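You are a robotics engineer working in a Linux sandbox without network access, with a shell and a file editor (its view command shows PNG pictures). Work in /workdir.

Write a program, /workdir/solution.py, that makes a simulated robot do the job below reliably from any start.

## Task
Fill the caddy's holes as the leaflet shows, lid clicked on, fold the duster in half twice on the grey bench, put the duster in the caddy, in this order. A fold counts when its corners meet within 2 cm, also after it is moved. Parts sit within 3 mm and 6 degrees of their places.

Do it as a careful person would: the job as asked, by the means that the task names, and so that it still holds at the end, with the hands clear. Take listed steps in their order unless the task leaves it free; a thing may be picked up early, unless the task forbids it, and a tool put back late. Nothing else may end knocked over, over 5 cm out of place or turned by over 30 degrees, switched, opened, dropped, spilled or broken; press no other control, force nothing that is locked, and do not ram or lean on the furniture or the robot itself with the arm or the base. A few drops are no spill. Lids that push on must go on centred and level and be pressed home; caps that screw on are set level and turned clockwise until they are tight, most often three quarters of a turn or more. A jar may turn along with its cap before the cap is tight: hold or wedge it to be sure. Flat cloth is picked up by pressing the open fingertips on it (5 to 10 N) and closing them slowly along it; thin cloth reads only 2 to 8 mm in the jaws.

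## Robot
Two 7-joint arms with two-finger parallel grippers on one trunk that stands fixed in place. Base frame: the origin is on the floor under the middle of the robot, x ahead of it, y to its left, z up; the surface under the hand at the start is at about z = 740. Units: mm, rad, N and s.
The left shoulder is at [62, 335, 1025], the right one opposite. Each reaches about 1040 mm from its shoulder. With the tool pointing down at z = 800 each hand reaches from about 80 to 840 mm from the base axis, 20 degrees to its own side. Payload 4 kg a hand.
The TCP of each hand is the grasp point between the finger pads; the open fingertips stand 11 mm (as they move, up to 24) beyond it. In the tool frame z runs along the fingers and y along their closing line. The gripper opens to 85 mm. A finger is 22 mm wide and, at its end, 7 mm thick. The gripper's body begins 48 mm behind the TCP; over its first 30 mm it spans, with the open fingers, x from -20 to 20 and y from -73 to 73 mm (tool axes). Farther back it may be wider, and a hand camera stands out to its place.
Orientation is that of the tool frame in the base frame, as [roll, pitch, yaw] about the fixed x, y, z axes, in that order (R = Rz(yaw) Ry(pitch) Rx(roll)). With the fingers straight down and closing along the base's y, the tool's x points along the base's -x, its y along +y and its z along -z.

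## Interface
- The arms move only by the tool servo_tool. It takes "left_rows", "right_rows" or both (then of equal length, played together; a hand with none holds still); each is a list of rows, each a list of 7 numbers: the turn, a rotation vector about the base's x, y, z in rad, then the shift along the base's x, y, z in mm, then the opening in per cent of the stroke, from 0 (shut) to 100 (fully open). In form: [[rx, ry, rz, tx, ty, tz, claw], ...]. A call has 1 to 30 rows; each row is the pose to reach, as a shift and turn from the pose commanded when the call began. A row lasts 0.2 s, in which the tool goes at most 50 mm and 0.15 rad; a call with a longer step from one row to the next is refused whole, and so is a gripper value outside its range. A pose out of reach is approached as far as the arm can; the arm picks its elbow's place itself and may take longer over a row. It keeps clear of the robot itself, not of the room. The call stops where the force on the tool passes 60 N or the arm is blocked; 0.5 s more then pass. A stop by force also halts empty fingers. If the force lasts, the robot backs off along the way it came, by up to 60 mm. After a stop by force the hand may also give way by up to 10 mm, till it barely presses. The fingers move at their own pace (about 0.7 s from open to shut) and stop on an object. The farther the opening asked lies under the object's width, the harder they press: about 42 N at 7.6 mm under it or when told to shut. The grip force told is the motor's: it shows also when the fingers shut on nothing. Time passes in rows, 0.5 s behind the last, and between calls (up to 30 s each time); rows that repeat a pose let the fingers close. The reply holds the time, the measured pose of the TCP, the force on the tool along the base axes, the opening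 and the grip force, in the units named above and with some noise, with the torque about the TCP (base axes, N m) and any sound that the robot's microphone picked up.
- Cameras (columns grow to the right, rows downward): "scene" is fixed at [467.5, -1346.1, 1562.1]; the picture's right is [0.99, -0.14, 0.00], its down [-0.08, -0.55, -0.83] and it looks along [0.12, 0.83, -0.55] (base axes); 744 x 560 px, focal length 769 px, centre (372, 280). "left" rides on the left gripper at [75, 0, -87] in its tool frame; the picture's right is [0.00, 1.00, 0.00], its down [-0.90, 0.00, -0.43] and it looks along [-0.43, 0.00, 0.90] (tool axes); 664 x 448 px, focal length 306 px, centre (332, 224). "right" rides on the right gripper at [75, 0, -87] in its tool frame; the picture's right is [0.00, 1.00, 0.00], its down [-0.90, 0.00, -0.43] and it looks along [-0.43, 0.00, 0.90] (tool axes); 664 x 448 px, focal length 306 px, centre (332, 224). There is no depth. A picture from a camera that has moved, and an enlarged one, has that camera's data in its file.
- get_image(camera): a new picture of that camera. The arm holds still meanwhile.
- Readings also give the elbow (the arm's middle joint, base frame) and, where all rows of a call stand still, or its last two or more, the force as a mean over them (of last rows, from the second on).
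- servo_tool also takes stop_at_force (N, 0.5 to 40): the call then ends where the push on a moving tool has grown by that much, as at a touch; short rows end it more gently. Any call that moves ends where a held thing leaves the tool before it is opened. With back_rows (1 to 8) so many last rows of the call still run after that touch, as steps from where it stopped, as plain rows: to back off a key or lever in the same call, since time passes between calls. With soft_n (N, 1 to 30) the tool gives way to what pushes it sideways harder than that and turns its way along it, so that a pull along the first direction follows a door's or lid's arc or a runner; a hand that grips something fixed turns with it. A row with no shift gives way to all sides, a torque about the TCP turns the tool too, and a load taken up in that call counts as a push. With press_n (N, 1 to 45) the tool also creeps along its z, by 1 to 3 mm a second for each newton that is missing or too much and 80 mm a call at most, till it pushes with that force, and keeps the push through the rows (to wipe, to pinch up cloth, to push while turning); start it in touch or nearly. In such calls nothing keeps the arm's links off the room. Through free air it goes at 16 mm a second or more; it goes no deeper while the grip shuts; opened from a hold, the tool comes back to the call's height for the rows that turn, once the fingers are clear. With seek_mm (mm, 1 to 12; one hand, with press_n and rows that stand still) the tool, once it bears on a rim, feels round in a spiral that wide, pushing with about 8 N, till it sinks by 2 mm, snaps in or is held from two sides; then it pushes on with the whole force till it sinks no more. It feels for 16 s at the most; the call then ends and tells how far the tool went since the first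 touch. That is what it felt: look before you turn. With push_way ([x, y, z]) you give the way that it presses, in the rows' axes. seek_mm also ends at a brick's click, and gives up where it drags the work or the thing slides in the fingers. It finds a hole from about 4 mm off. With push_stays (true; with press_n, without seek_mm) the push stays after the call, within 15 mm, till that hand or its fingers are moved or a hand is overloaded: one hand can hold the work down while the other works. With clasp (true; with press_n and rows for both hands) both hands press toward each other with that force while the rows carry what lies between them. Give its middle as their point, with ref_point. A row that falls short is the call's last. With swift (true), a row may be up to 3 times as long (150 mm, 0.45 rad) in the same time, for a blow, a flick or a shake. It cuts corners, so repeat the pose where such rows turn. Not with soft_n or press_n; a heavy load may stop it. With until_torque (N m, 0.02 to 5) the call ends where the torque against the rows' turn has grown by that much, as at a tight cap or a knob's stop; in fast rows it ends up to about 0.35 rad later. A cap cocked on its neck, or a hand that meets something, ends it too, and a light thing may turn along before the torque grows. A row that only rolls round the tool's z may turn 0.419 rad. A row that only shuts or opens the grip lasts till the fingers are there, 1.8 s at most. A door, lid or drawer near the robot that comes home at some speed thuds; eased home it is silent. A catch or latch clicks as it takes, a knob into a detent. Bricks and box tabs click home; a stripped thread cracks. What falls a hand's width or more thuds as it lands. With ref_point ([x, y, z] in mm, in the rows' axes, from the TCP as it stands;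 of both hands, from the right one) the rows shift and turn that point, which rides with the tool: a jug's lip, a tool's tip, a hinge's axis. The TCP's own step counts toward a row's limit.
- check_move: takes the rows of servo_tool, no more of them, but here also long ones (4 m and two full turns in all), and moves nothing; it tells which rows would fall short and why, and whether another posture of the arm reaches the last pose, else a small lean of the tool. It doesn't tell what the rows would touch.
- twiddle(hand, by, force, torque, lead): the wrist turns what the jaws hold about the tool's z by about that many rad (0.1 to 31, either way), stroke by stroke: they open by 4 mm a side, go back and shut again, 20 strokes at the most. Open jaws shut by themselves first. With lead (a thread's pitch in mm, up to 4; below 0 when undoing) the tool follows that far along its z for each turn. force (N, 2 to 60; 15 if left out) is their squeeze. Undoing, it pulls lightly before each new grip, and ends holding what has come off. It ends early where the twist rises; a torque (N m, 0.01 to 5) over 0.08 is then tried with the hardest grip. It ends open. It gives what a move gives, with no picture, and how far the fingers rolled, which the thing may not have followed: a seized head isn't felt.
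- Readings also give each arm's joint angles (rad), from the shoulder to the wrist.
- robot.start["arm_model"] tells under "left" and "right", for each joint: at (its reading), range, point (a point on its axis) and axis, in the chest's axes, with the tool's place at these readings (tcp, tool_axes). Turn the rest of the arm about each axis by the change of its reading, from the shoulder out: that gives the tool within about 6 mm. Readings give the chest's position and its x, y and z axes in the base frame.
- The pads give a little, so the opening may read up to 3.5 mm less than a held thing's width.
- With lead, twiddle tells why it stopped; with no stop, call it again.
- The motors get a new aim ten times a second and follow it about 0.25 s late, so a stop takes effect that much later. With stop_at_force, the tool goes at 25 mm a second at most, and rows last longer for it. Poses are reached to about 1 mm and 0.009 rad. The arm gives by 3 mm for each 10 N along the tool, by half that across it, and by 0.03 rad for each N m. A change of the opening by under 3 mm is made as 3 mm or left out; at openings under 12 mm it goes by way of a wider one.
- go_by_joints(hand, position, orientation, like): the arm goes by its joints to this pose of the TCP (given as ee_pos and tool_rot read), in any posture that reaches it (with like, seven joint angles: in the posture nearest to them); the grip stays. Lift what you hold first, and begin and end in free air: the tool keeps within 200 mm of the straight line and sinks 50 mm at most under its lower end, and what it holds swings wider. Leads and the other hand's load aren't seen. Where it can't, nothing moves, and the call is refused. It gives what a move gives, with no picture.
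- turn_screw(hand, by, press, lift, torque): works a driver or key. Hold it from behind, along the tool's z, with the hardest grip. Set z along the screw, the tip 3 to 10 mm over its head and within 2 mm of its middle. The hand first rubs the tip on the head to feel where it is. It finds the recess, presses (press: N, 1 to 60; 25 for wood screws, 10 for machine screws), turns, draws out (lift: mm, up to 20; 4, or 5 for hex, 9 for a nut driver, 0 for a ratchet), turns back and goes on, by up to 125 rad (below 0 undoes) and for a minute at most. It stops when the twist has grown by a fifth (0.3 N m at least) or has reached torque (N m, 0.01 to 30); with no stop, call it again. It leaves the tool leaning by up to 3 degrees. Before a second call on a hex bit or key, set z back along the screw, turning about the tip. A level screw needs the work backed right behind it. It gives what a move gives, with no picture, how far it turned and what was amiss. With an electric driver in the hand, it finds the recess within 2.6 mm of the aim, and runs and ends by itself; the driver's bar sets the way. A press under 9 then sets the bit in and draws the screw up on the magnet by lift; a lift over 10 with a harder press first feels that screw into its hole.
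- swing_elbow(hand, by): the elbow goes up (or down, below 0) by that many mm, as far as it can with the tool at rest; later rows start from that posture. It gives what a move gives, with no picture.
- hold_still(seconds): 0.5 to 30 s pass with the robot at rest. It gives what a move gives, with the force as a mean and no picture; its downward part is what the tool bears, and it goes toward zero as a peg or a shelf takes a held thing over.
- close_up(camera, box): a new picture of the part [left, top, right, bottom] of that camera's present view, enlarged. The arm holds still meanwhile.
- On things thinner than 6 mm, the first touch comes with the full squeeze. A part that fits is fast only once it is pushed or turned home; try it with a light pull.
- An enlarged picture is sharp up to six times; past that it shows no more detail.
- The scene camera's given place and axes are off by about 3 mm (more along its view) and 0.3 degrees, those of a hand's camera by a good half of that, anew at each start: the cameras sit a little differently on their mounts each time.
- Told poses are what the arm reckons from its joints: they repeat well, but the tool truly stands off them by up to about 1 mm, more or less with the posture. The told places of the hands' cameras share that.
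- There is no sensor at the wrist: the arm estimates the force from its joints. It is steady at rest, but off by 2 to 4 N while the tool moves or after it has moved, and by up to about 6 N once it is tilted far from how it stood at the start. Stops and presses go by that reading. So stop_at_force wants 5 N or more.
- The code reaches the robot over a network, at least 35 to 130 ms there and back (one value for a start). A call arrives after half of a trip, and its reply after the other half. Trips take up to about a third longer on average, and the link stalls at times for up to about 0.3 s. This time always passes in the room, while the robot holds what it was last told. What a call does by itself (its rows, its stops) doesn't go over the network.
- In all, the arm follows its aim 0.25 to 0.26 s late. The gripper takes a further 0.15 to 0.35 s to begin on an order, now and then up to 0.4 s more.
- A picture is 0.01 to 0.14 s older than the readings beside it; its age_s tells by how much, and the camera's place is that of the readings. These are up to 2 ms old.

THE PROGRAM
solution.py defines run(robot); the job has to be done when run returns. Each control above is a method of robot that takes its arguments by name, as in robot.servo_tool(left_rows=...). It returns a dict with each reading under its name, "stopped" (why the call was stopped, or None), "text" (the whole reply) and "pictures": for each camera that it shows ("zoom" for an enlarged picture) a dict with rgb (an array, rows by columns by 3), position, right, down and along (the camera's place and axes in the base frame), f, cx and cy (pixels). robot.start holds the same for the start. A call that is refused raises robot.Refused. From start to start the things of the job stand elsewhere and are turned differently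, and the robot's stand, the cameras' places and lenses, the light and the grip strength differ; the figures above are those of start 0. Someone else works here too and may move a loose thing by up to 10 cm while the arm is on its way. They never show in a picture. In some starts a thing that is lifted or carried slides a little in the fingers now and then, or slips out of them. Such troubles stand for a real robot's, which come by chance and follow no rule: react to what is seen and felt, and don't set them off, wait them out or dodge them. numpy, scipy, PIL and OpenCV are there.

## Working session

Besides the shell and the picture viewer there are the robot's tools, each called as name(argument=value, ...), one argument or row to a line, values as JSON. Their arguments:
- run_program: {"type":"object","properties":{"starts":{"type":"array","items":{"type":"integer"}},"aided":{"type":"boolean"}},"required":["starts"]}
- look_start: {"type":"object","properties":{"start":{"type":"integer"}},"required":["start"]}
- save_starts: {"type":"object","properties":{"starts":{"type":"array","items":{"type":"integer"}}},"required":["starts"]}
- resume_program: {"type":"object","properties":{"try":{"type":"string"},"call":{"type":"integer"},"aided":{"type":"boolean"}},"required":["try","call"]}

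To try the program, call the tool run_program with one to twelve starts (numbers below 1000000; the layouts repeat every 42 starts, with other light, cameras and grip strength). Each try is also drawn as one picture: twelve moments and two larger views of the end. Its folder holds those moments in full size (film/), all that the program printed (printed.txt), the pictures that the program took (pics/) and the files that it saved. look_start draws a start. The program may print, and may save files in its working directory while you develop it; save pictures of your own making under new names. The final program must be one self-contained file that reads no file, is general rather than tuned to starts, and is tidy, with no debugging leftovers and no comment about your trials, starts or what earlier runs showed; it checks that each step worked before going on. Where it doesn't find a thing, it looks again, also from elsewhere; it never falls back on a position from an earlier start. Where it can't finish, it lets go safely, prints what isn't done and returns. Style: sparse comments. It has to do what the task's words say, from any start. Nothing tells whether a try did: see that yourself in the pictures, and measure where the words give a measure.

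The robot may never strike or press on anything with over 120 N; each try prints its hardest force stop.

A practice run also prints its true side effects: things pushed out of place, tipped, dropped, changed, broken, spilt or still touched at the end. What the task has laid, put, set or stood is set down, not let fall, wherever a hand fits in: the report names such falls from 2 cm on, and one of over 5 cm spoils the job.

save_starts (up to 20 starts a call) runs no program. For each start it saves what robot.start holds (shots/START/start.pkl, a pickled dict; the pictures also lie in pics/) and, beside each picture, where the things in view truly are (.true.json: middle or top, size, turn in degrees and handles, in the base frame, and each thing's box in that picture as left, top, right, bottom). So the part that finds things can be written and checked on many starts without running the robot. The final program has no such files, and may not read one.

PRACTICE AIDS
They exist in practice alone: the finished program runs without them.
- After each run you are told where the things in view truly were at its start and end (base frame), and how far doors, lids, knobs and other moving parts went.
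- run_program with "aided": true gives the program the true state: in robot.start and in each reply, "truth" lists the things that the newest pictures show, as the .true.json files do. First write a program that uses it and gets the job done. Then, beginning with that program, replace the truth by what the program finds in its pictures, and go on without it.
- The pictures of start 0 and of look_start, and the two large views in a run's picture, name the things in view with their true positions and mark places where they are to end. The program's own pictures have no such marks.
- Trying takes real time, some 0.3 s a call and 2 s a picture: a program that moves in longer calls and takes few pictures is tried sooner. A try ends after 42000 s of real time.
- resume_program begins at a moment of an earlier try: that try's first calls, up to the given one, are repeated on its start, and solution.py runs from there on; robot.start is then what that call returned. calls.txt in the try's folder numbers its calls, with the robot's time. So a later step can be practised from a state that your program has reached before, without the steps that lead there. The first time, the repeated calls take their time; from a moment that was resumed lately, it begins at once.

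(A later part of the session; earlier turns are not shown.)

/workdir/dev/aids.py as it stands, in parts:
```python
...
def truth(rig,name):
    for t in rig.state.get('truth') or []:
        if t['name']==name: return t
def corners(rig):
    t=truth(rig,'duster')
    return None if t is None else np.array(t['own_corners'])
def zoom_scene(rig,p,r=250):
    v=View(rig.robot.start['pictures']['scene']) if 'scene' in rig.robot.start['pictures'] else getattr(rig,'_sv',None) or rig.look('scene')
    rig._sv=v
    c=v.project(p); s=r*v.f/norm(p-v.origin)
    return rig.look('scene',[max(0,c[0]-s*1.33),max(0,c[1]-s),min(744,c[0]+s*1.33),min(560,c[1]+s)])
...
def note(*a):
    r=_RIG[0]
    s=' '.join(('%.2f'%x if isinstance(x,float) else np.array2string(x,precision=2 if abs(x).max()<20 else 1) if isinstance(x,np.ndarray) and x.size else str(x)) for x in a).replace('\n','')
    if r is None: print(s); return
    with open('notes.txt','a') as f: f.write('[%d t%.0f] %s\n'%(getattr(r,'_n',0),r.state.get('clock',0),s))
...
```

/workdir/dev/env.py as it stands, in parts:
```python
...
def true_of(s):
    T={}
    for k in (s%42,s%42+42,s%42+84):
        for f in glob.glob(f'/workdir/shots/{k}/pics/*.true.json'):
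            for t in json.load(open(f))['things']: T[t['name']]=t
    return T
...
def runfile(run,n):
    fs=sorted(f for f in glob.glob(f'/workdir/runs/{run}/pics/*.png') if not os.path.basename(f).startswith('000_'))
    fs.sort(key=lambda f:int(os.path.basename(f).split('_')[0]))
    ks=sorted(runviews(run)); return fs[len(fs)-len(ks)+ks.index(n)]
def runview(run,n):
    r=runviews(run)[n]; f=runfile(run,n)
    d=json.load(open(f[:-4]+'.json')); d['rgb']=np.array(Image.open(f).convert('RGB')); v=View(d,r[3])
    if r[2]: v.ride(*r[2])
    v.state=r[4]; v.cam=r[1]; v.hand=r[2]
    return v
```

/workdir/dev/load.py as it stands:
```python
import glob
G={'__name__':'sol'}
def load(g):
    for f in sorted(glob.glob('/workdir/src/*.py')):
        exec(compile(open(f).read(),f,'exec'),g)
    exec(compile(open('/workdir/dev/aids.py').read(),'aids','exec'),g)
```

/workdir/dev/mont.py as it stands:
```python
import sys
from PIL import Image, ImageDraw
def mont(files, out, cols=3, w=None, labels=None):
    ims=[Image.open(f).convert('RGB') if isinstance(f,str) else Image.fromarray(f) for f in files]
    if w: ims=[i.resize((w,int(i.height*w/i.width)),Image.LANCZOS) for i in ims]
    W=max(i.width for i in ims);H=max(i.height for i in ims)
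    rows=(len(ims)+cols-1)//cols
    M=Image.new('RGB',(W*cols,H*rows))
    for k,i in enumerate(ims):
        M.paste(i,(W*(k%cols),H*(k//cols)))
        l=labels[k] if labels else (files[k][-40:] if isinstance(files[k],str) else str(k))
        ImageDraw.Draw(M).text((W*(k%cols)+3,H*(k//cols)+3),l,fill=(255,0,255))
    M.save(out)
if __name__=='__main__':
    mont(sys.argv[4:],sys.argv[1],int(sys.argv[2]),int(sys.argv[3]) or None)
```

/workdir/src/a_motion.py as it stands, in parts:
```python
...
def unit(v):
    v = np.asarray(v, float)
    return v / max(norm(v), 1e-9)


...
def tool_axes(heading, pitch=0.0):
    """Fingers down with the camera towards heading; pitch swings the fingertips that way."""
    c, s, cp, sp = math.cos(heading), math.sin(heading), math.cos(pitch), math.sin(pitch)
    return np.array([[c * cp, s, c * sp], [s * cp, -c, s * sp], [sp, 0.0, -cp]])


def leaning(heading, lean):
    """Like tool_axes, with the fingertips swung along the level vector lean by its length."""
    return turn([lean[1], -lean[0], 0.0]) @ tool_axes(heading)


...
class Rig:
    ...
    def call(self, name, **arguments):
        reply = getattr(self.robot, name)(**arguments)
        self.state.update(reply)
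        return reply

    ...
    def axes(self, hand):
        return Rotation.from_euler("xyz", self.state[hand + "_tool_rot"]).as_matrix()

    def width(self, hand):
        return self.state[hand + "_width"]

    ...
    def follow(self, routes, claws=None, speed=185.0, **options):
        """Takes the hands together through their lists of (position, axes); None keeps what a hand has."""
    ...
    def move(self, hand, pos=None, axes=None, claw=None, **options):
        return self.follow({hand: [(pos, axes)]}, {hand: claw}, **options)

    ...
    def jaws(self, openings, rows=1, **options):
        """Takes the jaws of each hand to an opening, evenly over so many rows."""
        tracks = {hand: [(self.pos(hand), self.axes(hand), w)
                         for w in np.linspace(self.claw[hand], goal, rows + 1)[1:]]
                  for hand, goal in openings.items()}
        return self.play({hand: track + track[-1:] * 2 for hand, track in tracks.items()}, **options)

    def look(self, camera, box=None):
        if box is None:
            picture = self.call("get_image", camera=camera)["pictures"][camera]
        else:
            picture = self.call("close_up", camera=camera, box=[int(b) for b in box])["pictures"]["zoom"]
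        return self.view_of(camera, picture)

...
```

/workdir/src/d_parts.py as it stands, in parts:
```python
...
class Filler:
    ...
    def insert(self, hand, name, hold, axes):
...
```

View /workdir/tmp/a.png

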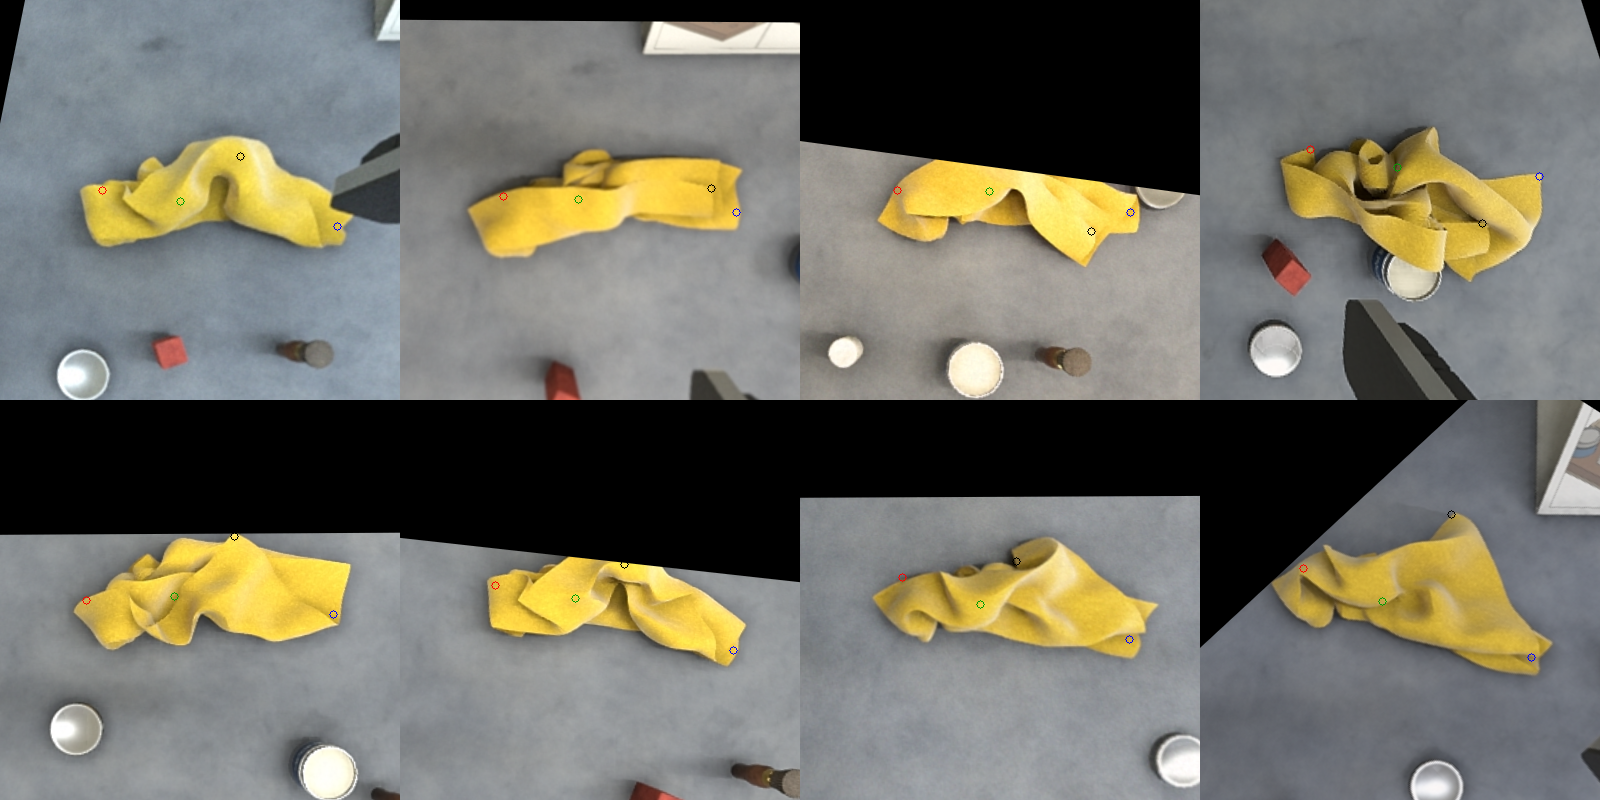

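```bash
cd /workdir && for s in 1 15 3 19; do echo == $s; grep -v "^\[[0-9]* t[0-9]*\] part.* 0\.[4-9].$" runs/010_start$s/notes.txt | sed 's/np.float64//g; s/the force on the tool.*//; s/None None.*centre//' | cut -c1-150; done
```

```text
== 1
[4 t7] furniture [ 570.4 -129.2    0. ] 0.57 [ 786.9 -211.3   -1.6] 0.66
[10 t16] caddy [ 481.8 -292.     3.7] 0.62
[10 t16] plan can [(1.5), inf] left None
[13 t28] sight can [357.4 428.8   0. ] 0.51 [-2.15 -0.28]
[17 t34] grip can 51.90 25.20 [0.29 0.11 0.99]
[20 t40] hold can 0.00 0.58 TRUE [ 0.9 -0.3 -0.3] tilt 1
[21 t40] block can [ 0.38 -0.61  0.13  0.89] 0.68 [0.68]
[24 t44] insert can [-0.52  0.05 13.6 ] [-0.1 -1.  -2.6] stopped in row 5 (left hand): 
[25 t62]   >> the left tool went since the first touch: [-4.1, -1.9, -5.1]
[25 t62] seek [-4.52 -2.35 -5.3 ] 4, -0.698, 1.869, 0.264, 1.025, 0.232]right_elbow: [124.0, -452.0, 1422.0]left joints allow a turn about the tool's 
[28 t66] sight can [ 485.2 -159.5    0. ] 0.41 [-4.3  -1.79]
[28 t66] plan lid [(1.0), (0.8)] right None
[31 t77] sight lid [353.9 289.4   0. ] 0.61 [ 0.58 -0.38]
[35 t83] grip lid 53.60 26.20 [-0.16  0.25  0.41]
[38 t88] hold lid 1.00 0.58 TRUE [ 0.7 -0.3  0.2] tilt 1
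[39 t88] block lid [-3.19 -2.91 -0.13  0.47] 0.31 [0.37]
[39 t88] CHECKPOINT filled
== 15
[4 t7] furniture [ 827.8 -130.1   -0. ] 0.51 [1059.  -193.    -1.5] 0.68
[10 t12] caddy [ 711.8 -286.1    1.9] 0.56
[10 t12] plan can [inf, (3.3)] right None
[13 t24] sight can [609.4 176.7   0. ] 0.70 [2.25 1.8 ]
[16 t30] grip can 52.10 35.40 [-0.25 -0.31  0.25]
[19 t36] hold can -4.50 0.74 TRUE [-1.8 -2.   0. ] tilt 1
[20 t36] block can [0.89 1.27 0.3  2.48] 0.72 [0.72]
[22 t40] insert can [-0.22  0.73  4.8 ] [-0.1  1.4  2.4] stopped in row 8 (right hand): 
[23 t48]   >> the right tool went since the first touch: [2.8, -10.1, 0.1]
[23 t48] seek [ 2.58 -9.37  4.8 ]  0.935, 0.375, 0.707, -0.162]right_elbow: [435.1, -384.0, 1207.0]right joints allow a turn about the tool's z of: [3
[26 t51] sight can [ 845.  -333.2    0. ] 0.68 [ 3.03 -9.19]
[26 t51] plan lid [inf, (5.4), (8.1), (inf), (8.2), (inf)] right None
[28 t56] sight lid [794.  -14.9   0. ] 0.78 [-1.45 -2.15]
[32 t63] grip lid 53.20 35.10 [ 1.71 -1.    5.52]
[35 t68] hold lid -0.25 0.68 TRUE [-0.3 -0.7  0.1] tilt 1
[36 t68] block lid [ 2.44 -8.67 -1.3   3.8 ] 0.55 [0.55]
[37 t68] rim [-6.55 -1.5 ] [ -3.73 -10.76] 0.06
[40 t72] insert lid [ 0.24 -0.3   9.61] [-1.3  3.3  0. ] stopped in row 6 (right hand): 
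[45 t80] touch [ 2.17  1.69 17.58] [-1.5  3.3  0.1]
[46 t82] press 10 [ 2.27  1.49 17.08] [-3.7  3.   9.6] ': [839.0, -343.0, 793.0], 'size': [54.0, 54.0, 11.0], 'yaw': 1.0, 'tilt': 2, 'foot_top_z': [78
[47 t84] press 20 [ 5.17  3.49 13.78] [-0.5  4.3 14.5] ': [839.0, -345.0, 789.0], 'size': [54.0, 54.0, 11.0], 'yaw': 0.0, 'tilt': 21, 'foot_top_z': [7
[48 t86] press 30 [ 5.07 -0.41 12.48] [-10.    3.2  29.4] ': [839.0, -346.0, 789.0], 'size': [54.0, 54.0, 11.0], 'yaw': 1.0, 'tilt': 22, 'foot_top_z':
[49 t88]   >> stops so far: 1 | stopped in row 5 (right hand): the arm was blocked (hand on something outside); the commanded pose is now the measured
[49 t88] press 45 [ 9.47 -4.91 11.58] [-4.2  2.7  5. ] stopped in row 5 (right hand): the arm was blocked (hand on something outside); the commanded p
[50 t91]   >> stops so far: 1
[50 t91] press 10 [ 10.77 -11.01   8.38] [-1.8 -2.7  7.6] ': [843.0, -344.0, 788.0], 'size': [54.0, 54.0, 11.0], 'yaw': 5.0, 'tilt': 26, 'foot_top_z':
[51 t94]   >> stops so far: 1
[52 t95]   >> stops so far: 1
[53 t95] sight lid [ 845.7 -325.9    0. ] 0.69 [ 5.04 17.5 ]
[53 t95] plan stick [inf, (3.3)] right None
[54 t100]   >> stops so far: 1
[55 t100] sight stick [624.6 296.6   0. ] 0.70 [0.23 0.82]
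[56 t101]   >> stops so far: 1
[57 t104]   >> stops so far: 1
[58 t104]   >> stops so far: 1
[59 t107]   >> stops so far: 1
[59 t107] grip stick 25.70 34.20 [ 0.1 -0.3  0.7]
[60 t108]   >> stops so far: 1
[61 t114]   >> stops so far: 1
[62 t114] hold stick -1.50 0.74 TRUE [-0.9 -0.4 -0.2] tilt 0
[63 t114] block stick [1.69 5.53 0.9  0.52] 0.14 [0.65]
[63 t114] CHECKPOINT filled
== 3
[4 t7] furniture [573.  -79.1   0. ] 0.48 [798.6   2.8  -1.6] 0.60
[10 t15] caddy [ 449.1 -321.1    5.2] 0.70
[10 t15] plan can [(2.1), (2.0)] right None
[13 t26] sight can [491.7  35.9   0. ] 0.54 [-0.21 -1.59]
[17 t32] grip can 51.70 29.50 [0.47 0.17 0.93]
[19 t35]   >> stopped in row 7 (right hand): the held thing left the tool; the commanded pose is now the measured one
[19 t35] CHECKPOINT filled
== 19
[4 t7] furniture [ 629.9 -128.8   -0. ] 0.48 [823.1 -37.5  -1.7] 0.49
[10 t12] caddy [ 522.5 -503.1    0.8] 0.58
[10 t12] part can [359.2 234.6   0. ] 0.19
```

```bash
cd /workdir
cat > tmp/t1.py <<'E'
import sys; sys.path.insert(0,'/workdir/dev')
from env import *
for s in range(0,42):
    T=true_of(s); d=np.array(T['duster']['centre'])
    P=[np.array(T[n]['centre'][:2]).astype(int).tolist() for n in TN.values() if n in T]
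    gap=min(abs(p[0]-d[0]) for p in P)
    if gap>130: print(s,d[:2].astype(int),gap,P)
st=pickle.load(open('/workdir/shots/0/start.pkl','rb'))
for j in st['arm_model']['left']['joints'] if 'joints' in st['arm_model']['left'] else st['arm_model']['left'].items(): print(j)
E
python3 tmp/t1.py
```

```text
1 [529 172] 149.0 [[358, 429], [354, 290], [307, -53], [380, 207], [380, 87]]
4 [658  51] 172.0 [[481, -99], [472, 186], [486, 37], [405, -40], [422, -107]]
5 [637 156] 158.0 [[435, -126], [479, -22], [447, -248], [406, 65], [371, -206]]
14 [758 218] 152.0 [[566, 12], [606, 344], [529, 218], [537, 144], [505, 410]]
21 [651 141] 196.0 [[440, 119], [436, 245], [455, -145], [416, -15], [384, -122]]
29 [606 173] 165.0 [[410, 270], [441, -221], [367, -131], [380, 129], [371, -18]]
31 [596 313] 172.0 [[403, 465], [344, 324], [424, -7], [343, 193], [384, 259]]
36 [615 596] 132.0 [[483, 890], [380, 361], [364, 531], [418, 550], [444, 453]]
('at', [0.35291, 0.42394, -0.39078, 1.20724, 0.15813, 1.53746, 2.42479])
('range', [[-3.05433, 3.05433], [-2.19911, 2.19911], [-3.05433, 3.05433], [0.03491, 2.53073], [-3.05433, 3.05433], [-2.04204, 2.04204], [-3.05433, 3.05433]])
('point', [[60.0, 330.0, -128.4], [61.9, 335.0, 0.0], [145.3, 311.1, 191.7], [222.4, 276.4, 384.5], [375.3, 134.7, 378.9], [455.0, 65.0, 375.6], [455.2, 64.8, 208.2]])
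('axis', [[0.0, 0.0, -1.0], [0.3457, 0.9384, 0.0], [0.3861, -0.1422, 0.9114], [0.6454, 0.7476, -0.1567], [0.7533, -0.6569, -0.0314], [0.6572, 0.7537, 0.0007], [0.0019, -0.0007, -1.0]])
('slides', [False, False, False, False, False, False, False])
('tcp', [455.4, 64.7, 66.1])
('tool_axes', [[-1.0, 0.0004, -0.0019], [0.0004, 1.0, -0.0007], [0.0019, -0.0007, -1.0]])
```

```bash
cd /workdir && cp solution.py tmp/stub_fill.py && cat > solution.py <<'E'
import os; os.environ['OPENBLAS_NUM_THREADS']='1'
import sys; sys.path.insert(0,'/workdir/dev')
import load; load.load(globals())
def pinch(rig,h,p,axes,w=44):
    rig.move(h,at(p,850),axes,claw=w)
    rig.move(h,at(p,775),axes,speed=80)
    rig.move(h,at(p,763.5),axes,speed=20)
    rig.jaws({h:0},8,press_n=6)
    note('pinch',rig.pos(h),rig.width(h),corners(rig))
def run(robot):
    rig=Rig(robot)
    rig.move('right',*PARK['right'])
    rig.look('scene')
    c=corners(rig); mid=np.array(truth(rig,'duster')['centre'])
    X=mid[0]-30
    L='left'
    def hang_and_lay(y0,y1,tag):
        p=rig.pos(L)
        rig.follow({L:[(at(p,900),None),(np.array([X,y0,1230]),leaning(0.0,0.9*unit([X-60,y0-330])))]},speed=150)
        rig.call('hold_still',seconds=1)
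        zoom_scene(rig,rig.pos(L)-220*UP,300)
        note('hang',tag,rig.pos(L)+20*rig.axes(L)[:,2],corners(rig))
        p=rig.pos(L)+20*rig.axes(L)[:,2]
        for hd in (0.3,1.3):
            ax=tool_axes(hd,1.5)
            rig.move('right',at(p,960)-230*ax[:,2],ax)
            rig.look('right')
        rig.move('right',*PARK['right'])
        rig.follow({L:[(np.array([X,y0,1150]),leaning(0.0,0.7*unit([X-60,y0-330]))),(np.array([X,y1,790]),tool_axes(0))]},speed=120)
        rig.move(L,at(rig.pos(L),770))
        rig.jaws({L:50},3)
        rig.move(L,at(rig.pos(L),850),claw=85)
        rig.move(L,np.array([X+20,(y0+y1)/2,1080]),tool_axes(0,0.25))
        rig.look(L)
        note('laid',tag,corners(rig),truth(rig,'duster')['lies_open'])
    pinch(rig,L,c[2][:2]+35*unit((mid-c[2])[:2]),tool_axes(0))
    hang_and_lay(-20,350,'a')
    c=corners(rig); mid=np.array(truth(rig,'duster')['centre']); k=np.argmin(c[:,1])
    pinch(rig,L,c[k][:2]+30*unit((mid-c[k])[:2]),tool_axes(0))
    hang_and_lay(-50,380,'b')
E
```

```text
(no output)
```

run_program(
  starts=[21,29,5],
  aided=true,
)

```text
start 21: the program ran to its end; ended at 102 s after 39 calls; force stops 0; side effects: none; picture: runs/011_start21/film.png
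truly, at the start (base frame, mm): wooden caddy middle [560.0, -427.0, 757.0], turned -147.0 degrees; blue polish can middle [440.0, 119.0, 761.0], turned -165.0 degrees; white lime stick middle [455.0, -145.0, 768.0], turned 70.0 degrees; red rouge bar middle [416.0, -15.0, 771.0], turned 55.0 degrees; dabbing brush middle [384.0, -122.0, 781.0], turned -94.0 degrees; can lid middle [436.0, 245.0, 745.0], turned -158.0 degrees; duster middle [651.0, 141.0, 760.0], its own corners [[682.0, 242.0, 741.0], [663.0, 145.0, 741.0], [612.0, 3.0, 741.0], [648.0, 116.0, 756.0]], 19% lying open; grey bench top [675.0, -180.0, 740.0], turned -90.0 degrees; caddy top [583.0, -462.0, 746.0], turned -147.0 degrees
truly, at the end (base frame, mm): wooden caddy middle [560.0, -427.0, 757.0], turned -147.0 degrees; blue polish can middle [440.0, 119.0, 761.0], turned -165.0 degrees; white lime stick middle [455.0, -145.0, 768.0], turned 70.0 degrees; red rouge bar middle [416.0, -15.0, 771.0], turned 55.0 degrees; dabbing brush middle [384.0, -122.0, 781.0], turned -94.0 degrees; can lid middle [436.0, 245.0, 745.0], turned -158.0 degrees; duster middle [643.0, 123.0, 756.0], its own corners [[676.0, 246.0, 741.0], [661.0, 140.0, 741.0], [617.0, -18.0, 741.0], [636.0, 90.0, 752.0]], 22% lying open; grey bench top [675.0, -180.0, 740.0], turned -90.0 degrees; caddy top [583.0, -462.0, 746.0], turned -147.0 degrees

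start 29: the program ran to its end; ended at 93 s after 38 calls; force stops 0; side effects: none; picture: runs/011_start29/film.png
truly, at the start (base frame, mm): wooden caddy middle [512.0, -475.0, 757.0], turned 29.0 degrees; blue polish can middle [410.0, 270.0, 761.0], turned 39.0 degrees; white lime stick middle [367.0, -131.0, 768.0], turned 9.0 degrees; red rouge bar middle [380.0, 129.0, 771.0], turned 127.0 degrees; dabbing brush middle [371.0, -18.0, 781.0], turned 119.0 degrees; can lid middle [441.0, -221.0, 745.0], turned -161.0 degrees; duster middle [606.0, 173.0, 757.0], its own corners [[640.0, 261.0, 741.0], [615.0, 169.0, 741.0], [561.0, 26.0, 741.0], [699.0, 137.0, 741.0]], 23% lying open; grey bench top [625.0, -180.0, 740.0], turned -90.0 degrees; caddy top [492.0, -439.0, 746.0], turned 29.0 degrees; leaflet middle [817.0, -178.0, 873.0], turned -89.0 degrees
truly, at the end (base frame, mm): wooden caddy middle [512.0, -475.0, 757.0], turned 29.0 degrees; blue polish can middle [410.0, 270.0, 761.0], turned 39.0 degrees; white lime stick middle [367.0, -131.0, 768.0], turned 9.0 degrees; red rouge bar middle [380.0, 129.0, 771.0], turned 127.0 degrees; dabbing brush middle [371.0, -18.0, 781.0], turned 119.0 degrees; can lid middle [441.0, -221.0, 745.0], turned -161.0 degrees; duster middle [570.0, 208.0, 749.0], its own corners [[609.0, 392.0, 764.0], [629.0, 216.0, 741.0], [499.0, 20.0, 741.0], [672.0, 138.0, 741.0]], 44% lying open; grey bench top [625.0, -180.0, 740.0], turned -90.0 degrees; caddy top [492.0, -439.0, 746.0], turned 29.0 degrees

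start 5: the program ran to its end; ended at 94 s after 38 calls; force stops 0; side effects: none; picture: runs/011_start5/film.png
truly, at the start (base frame, mm): wooden caddy middle [559.0, -523.0, 757.0], turned 161.0 degrees; blue polish can middle [435.0, -126.0, 761.0], turned 12.0 degrees; white lime stick middle [447.0, -248.0, 768.0], turned 166.0 degrees; red rouge bar middle [406.0, 65.0, 771.0], turned 19.0 degrees; dabbing brush middle [371.0, -206.0, 781.0], turned -175.0 degrees; can lid middle [479.0, -22.0, 745.0], turned -36.0 degrees; duster middle [637.0, 156.0, 760.0], its own corners [[661.0, 252.0, 741.0], [633.0, 172.0, 741.0], [598.0, 20.0, 741.0], [677.0, 135.0, 741.0]], 21% lying open; grey bench top [675.0, -180.0, 740.0], turned -90.0 degrees; caddy top [546.0, -562.0, 746.0], turned 161.0 degrees
truly, at the end (base frame, mm): wooden caddy middle [559.0, -523.0, 757.0], turned 161.0 degrees; blue polish can middle [435.0, -126.0, 761.0], turned 12.0 degrees; white lime stick middle [447.0, -248.0, 768.0], turned 166.0 degrees; red rouge bar middle [406.0, 65.0, 771.0], turned 19.0 degrees; dabbing brush middle [371.0, -206.0, 781.0], turned -175.0 degrees; can lid middle [479.0, -22.0, 745.0], turned -36.0 degrees; duster middle [618.0, -64.0, 762.0], its own corners [[644.0, 19.0, 741.0], [616.0, -89.0, 740.0], [505.0, -123.0, 741.0], [631.0, -142.0, 743.0]], 22% lying open; grey bench top [675.0, -180.0, 740.0], turned -90.0 degrees; caddy top [546.0, -562.0, 746.0], turned 161.0 degrees
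```

```bash
cd /workdir && for s in 21 29 5; do echo == $s; cut -c1-200 runs/011_start$s/notes.txt; done; ls runs/011_start29/pics | grep png; python3 dev/mont.py tmp/a.png 4 450 $(ls runs/011_start29/pics/*.png | tail -8) $(ls runs/011_start5/pics/*.png | tail -8)
```

```text
== 21
[6 t20] pinch [622.7  36.7 766.9] 0.00 [[675. 244. 741.] [661. 141. 741.] [612. -11. 741.] [643. 100. 753.]]
[9 t26] hang a [ 632.6  -28.2 1213.7] [[674. 243. 741.] [661. 141. 741.] [614. -12. 741.] [642. 100. 753.]]
[10 t30]   >> right hand out of reach, approached as far as the arm can: row 9 (row 9: joint 4 at its end (1 is at the shoulder); short by 30.0 mm and 0.122 rad)
[20 t55] laid a [[674. 243. 741.] [661. 141. 741.] [614. -12. 741.] [642. 100. 753.]] 0.21
[24 t68] pinch [621.9  16.9 766.6] 0.00 [[676. 246. 741.] [661. 140. 741.] [616. -18. 741.] [636.  88. 751.]]
[25 t70]   >> stopped in row 3 (left hand): the held thing left the tool; the commanded pose is now the measured one
[27 t71] hang b [621.1  17.2 811.6] [[676. 246. 741.] [661. 140. 741.] [617. -18. 741.] [636.  90. 752.]]
[28 t74]   >> right hand out of reach, approached as far as the arm can: row 8 (row 8: joint 4 at its end (1 is at the shoulder); short by 10.0 mm and 0.035 rad)
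[39 t101] laid b [[676. 246. 741.] [661. 140. 741.] [617. -18. 741.] [636.  90. 752.]] 0.22
== 29
[6 t20] pinch [572.9  58.2 767. ] 1.60 [[640. 262. 741.] [615. 168. 741.] [555.  30. 741.] [698. 132. 741.]]
[9 t26] hang a [ 587.5  -27.9 1214.1] [[ 598.  -63.  900.] [ 588.   15.  891.] [ 633.  -67. 1112.] [ 637.  -68. 1115.]]
[10 t28]   >> right hand out of reach, approached as far as the arm can: row 8 (row 8: joint 4 at its end (1 is at the shoulder); short by 18.0 mm and 0.07 rad)
[20 t52] laid a [[684.  43. 753.] [565.  72. 741.] [571. 237. 741.] [631. 233. 755.]] 0.45
[24 t61] pinch [670.9  69.3 766.2] 1.60 [[685.  69. 741.] [559.  66. 741.] [575. 230. 741.] [634. 219. 754.]]
[27 t67] hang b [ 587.3  -59.6 1212.8] [[ 601.  -59. 1219.] [ 601. -102.  947.] [ 555.  -36.  814.] [ 614.  -94.  949.]]
[28 t69]   >> right hand out of reach, approached as far as the arm can: row 8 (row 8: joint 4 at its end (1 is at the shoulder); short by 17.0 mm and 0.07 rad)
[38 t93] laid b [[609. 392. 764.] [629. 216. 741.] [499.  20. 741.] [672. 138. 741.]] 0.44
== 5
[6 t20] pinch [608.3  51.7 766.4] 0.00 [[661. 247. 741.] [633. 173. 741.] [592.  29. 740.] [682. 133. 741.]]
[9 t25] hang a [ 619.8  -26.4 1214.6] [[661. 247. 741.] [633. 173. 741.] [590.  27. 741.] [682. 133. 741.]]
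[10 t28]   >> right hand out of reach, approached as far as the arm can: row 8 (row 8: joint 4 at its end (1 is at the shoulder); short by 9.0 mm and 0.035 rad)
[20 t52] laid a [[661. 247. 741.] [633. 173. 741.] [590.  27. 741.] [682. 133. 741.]] 0.21
[24 t61] pinch [601.   55.  766.9] 0.80 [[654. 236. 744.] [633. 173. 741.] [580.  43. 743.] [687. 133. 742.]]
[25 t65]   >> stopped in row 16 (left hand): the held thing left the tool; the commanded pose is now the measured one
[27 t67] hang b [ 617.8  -51.1 1191.2] [[ 644.   19.  741.] [ 616.  -89.  740.] [ 505. -123.  741.] [ 631. -142.  743.]]
[28 t70]   >> right hand out of reach, approached as far as the arm can: row 8 (row 8: joint 4 at its end (1 is at the shoulder); short by 9.0 mm and 0.035 rad)
[38 t94] laid b [[ 644.   19.  741.] [ 616.  -89.  740.] [ 505. -123.  741.] [ 631. -142.  743.]] 0.22
000_left.png
000_right.png
000_scene.png
003_scene.png
013_zoom.png
015_right.png
018_right.png
028_left.png
037_zoom.png
039_right.png
042_right.png
052_left.png
```

View /workdir/tmp/a.png

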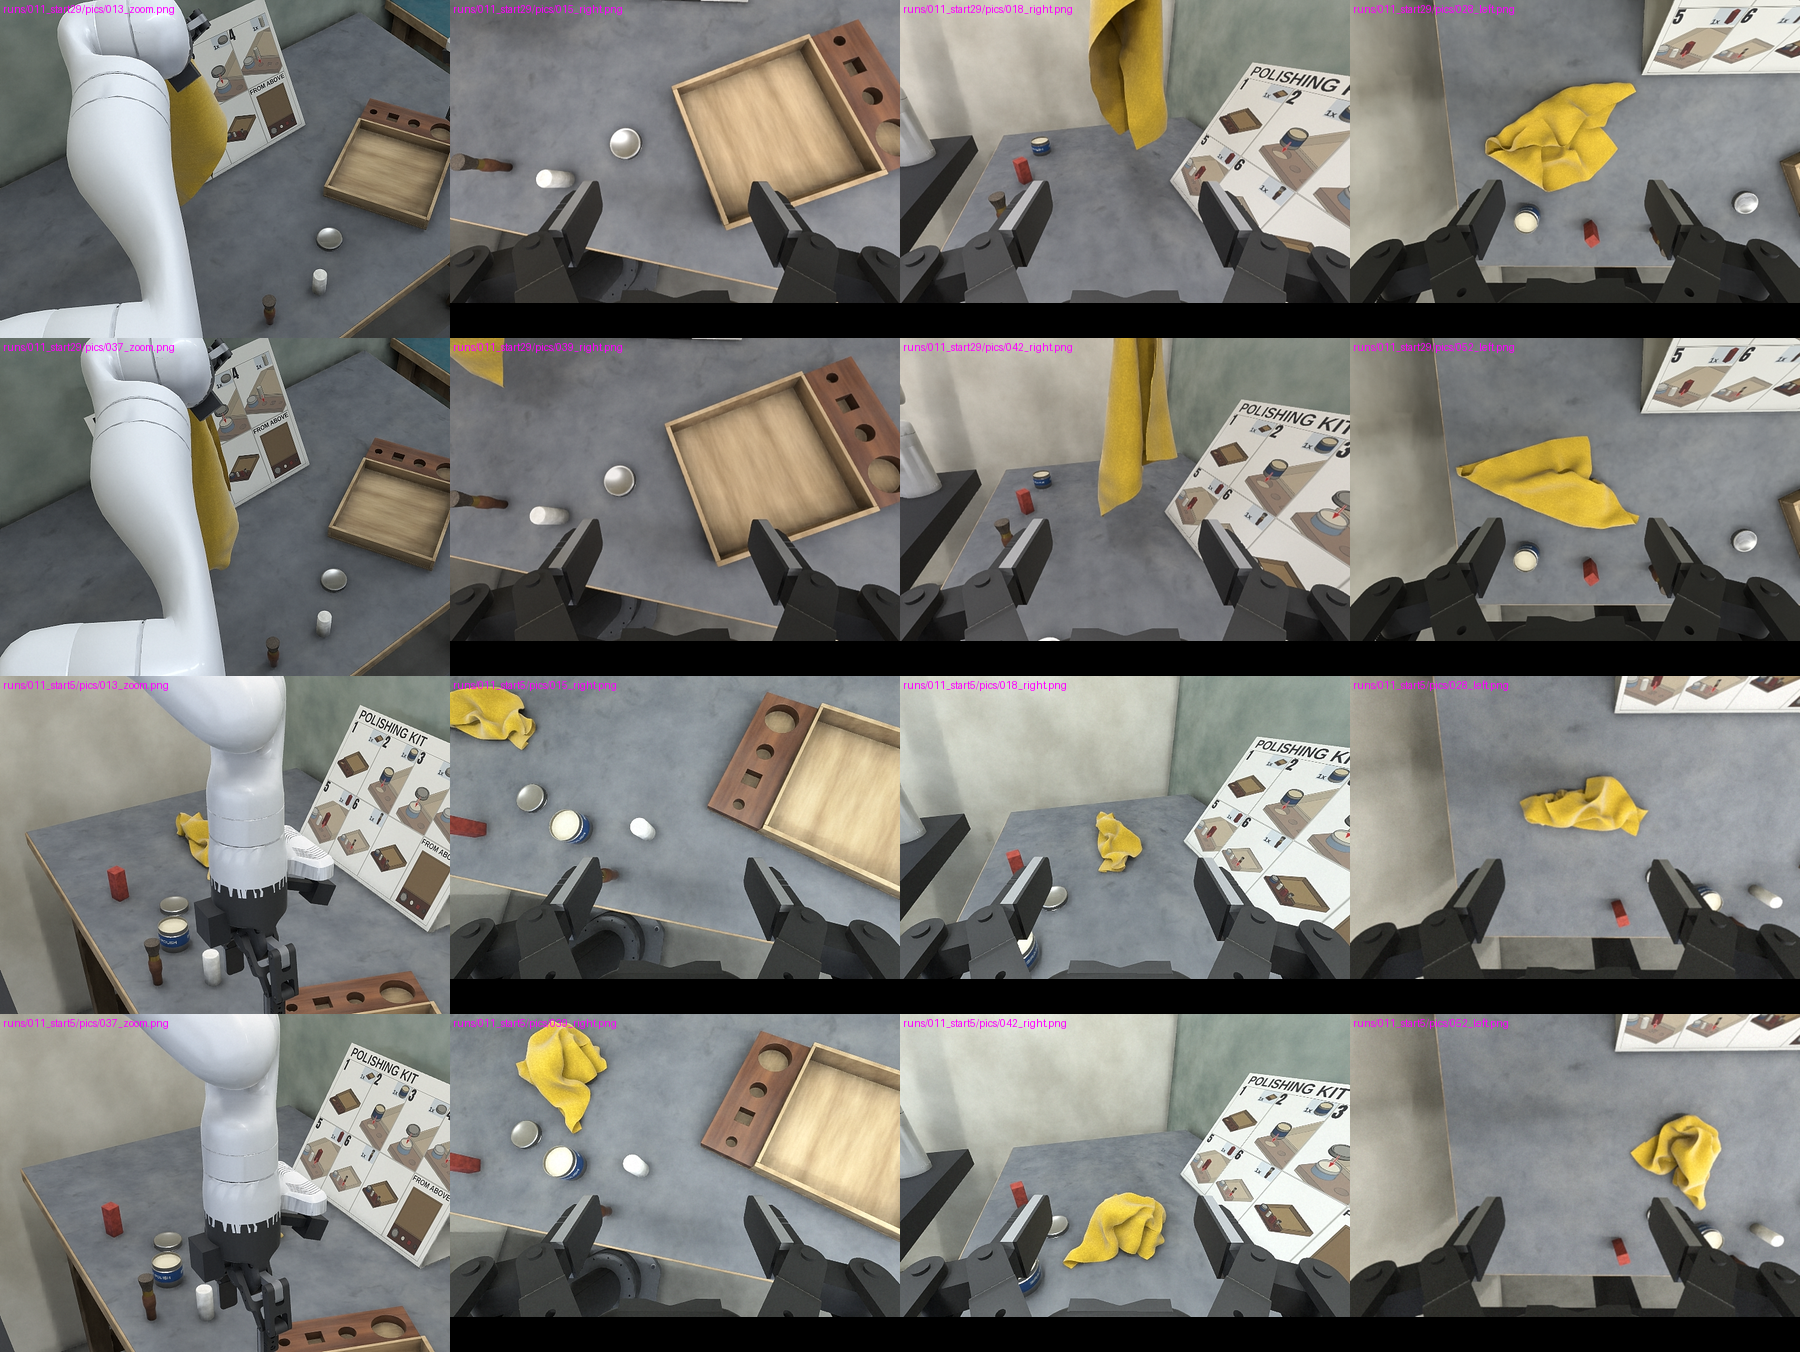

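```bash
cd /workdir
tail -3 runs/010_start3/trace.txt | cut -c1-150; tail -3 runs/010_start24/trace.txt | cut -c1-150; ls runs/010_start24 runs/010_start24/film; cat > tmp/t2.py <<'E'
import sys; sys.path.insert(0,'/workdir/dev')
from env import *
mont('tmp/a.png',3,560,[runfile('010_start24',58),runfile('010_start24',65),runfile('010_start36',37)]) if False else None
ims=[runview(r,n).rgb for r,n in [('010_start24',58),('010_start24',65),('010_start36',37)]]
Image.fromarray(np.hstack(ims)).resize((1500,337)).save('tmp/a.png')
E
python3 tmp/t2.py
```

```text
17 t32.1 (42s) servo_tool {'right_rows': 6} r [493.9  37.8 782.9] hd45 lean[-8. -8.] w51.7 F[0.3 1.2 1.2] J[ 0.5  1.1 -0.6  1.1  0.6  1.3 -0.3]  C[[56
18 t33.1 (43s) servo_tool {'right_rows': 2} r [494.2  37.8 807.6] hd45 lean[-8. -8.] w51.7 F[-0.6 -1.8 -0.3] J[ 0.5  1.1 -0.6  1.   0.6  1.4 -0.2]  C[
19 t34.9 (44s) servo_tool {'right_rows': 15} r [503.2 -61.6 837.2] hd13 lean[-10.  -2.] w41.7 F[0.9 0.8 0.3] J[ 0.2  0.9 -0.6  1.3  0.4  1.2 -0.6]  C[
108 t184.2 (161s) servo_tool {'right_rows': 6} r [473.4 106.7 789.7] hd45 lean[0. 0.] w20.4 F[-1.9  0.2  1.4] J[ 0.7  0.9 -0.2  1.2  0.2  1.  -0.1]  C
109 t185.1 (162s) servo_tool {'right_rows': 2} r [473.4 107.2 815.2] hd45 lean[0. 0.] w20.4 F[-0.2  0.8 -1.7] J[ 0.7  0.9 -0.2  1.2  0.2  1.  -0.1]  C
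110 t187.6 (164s) servo_tool {'right_rows': 17} r [567.  -53.5 914.7] hd29 lean[-0.  0.] w10.3 F[-0.6  0.4 -1.6] J[ 0.4  0.7 -0.1  1.2  0.1  1.2 -0.1]
runs/010_start24:
calls.txt
cp_filled.pkl
film
film.png
notes.txt
pics
printed.txt
solution.py
trace.txt
views.pkl

runs/010_start24/film:
00_0s.png
01_7s.png
02_26s.png
03_40s.png
04_66s.png
05_79s.png
06_96s.png
07_109s.png
08_131s.png
09_147s.png
10_177s.png
11_188s.png
```

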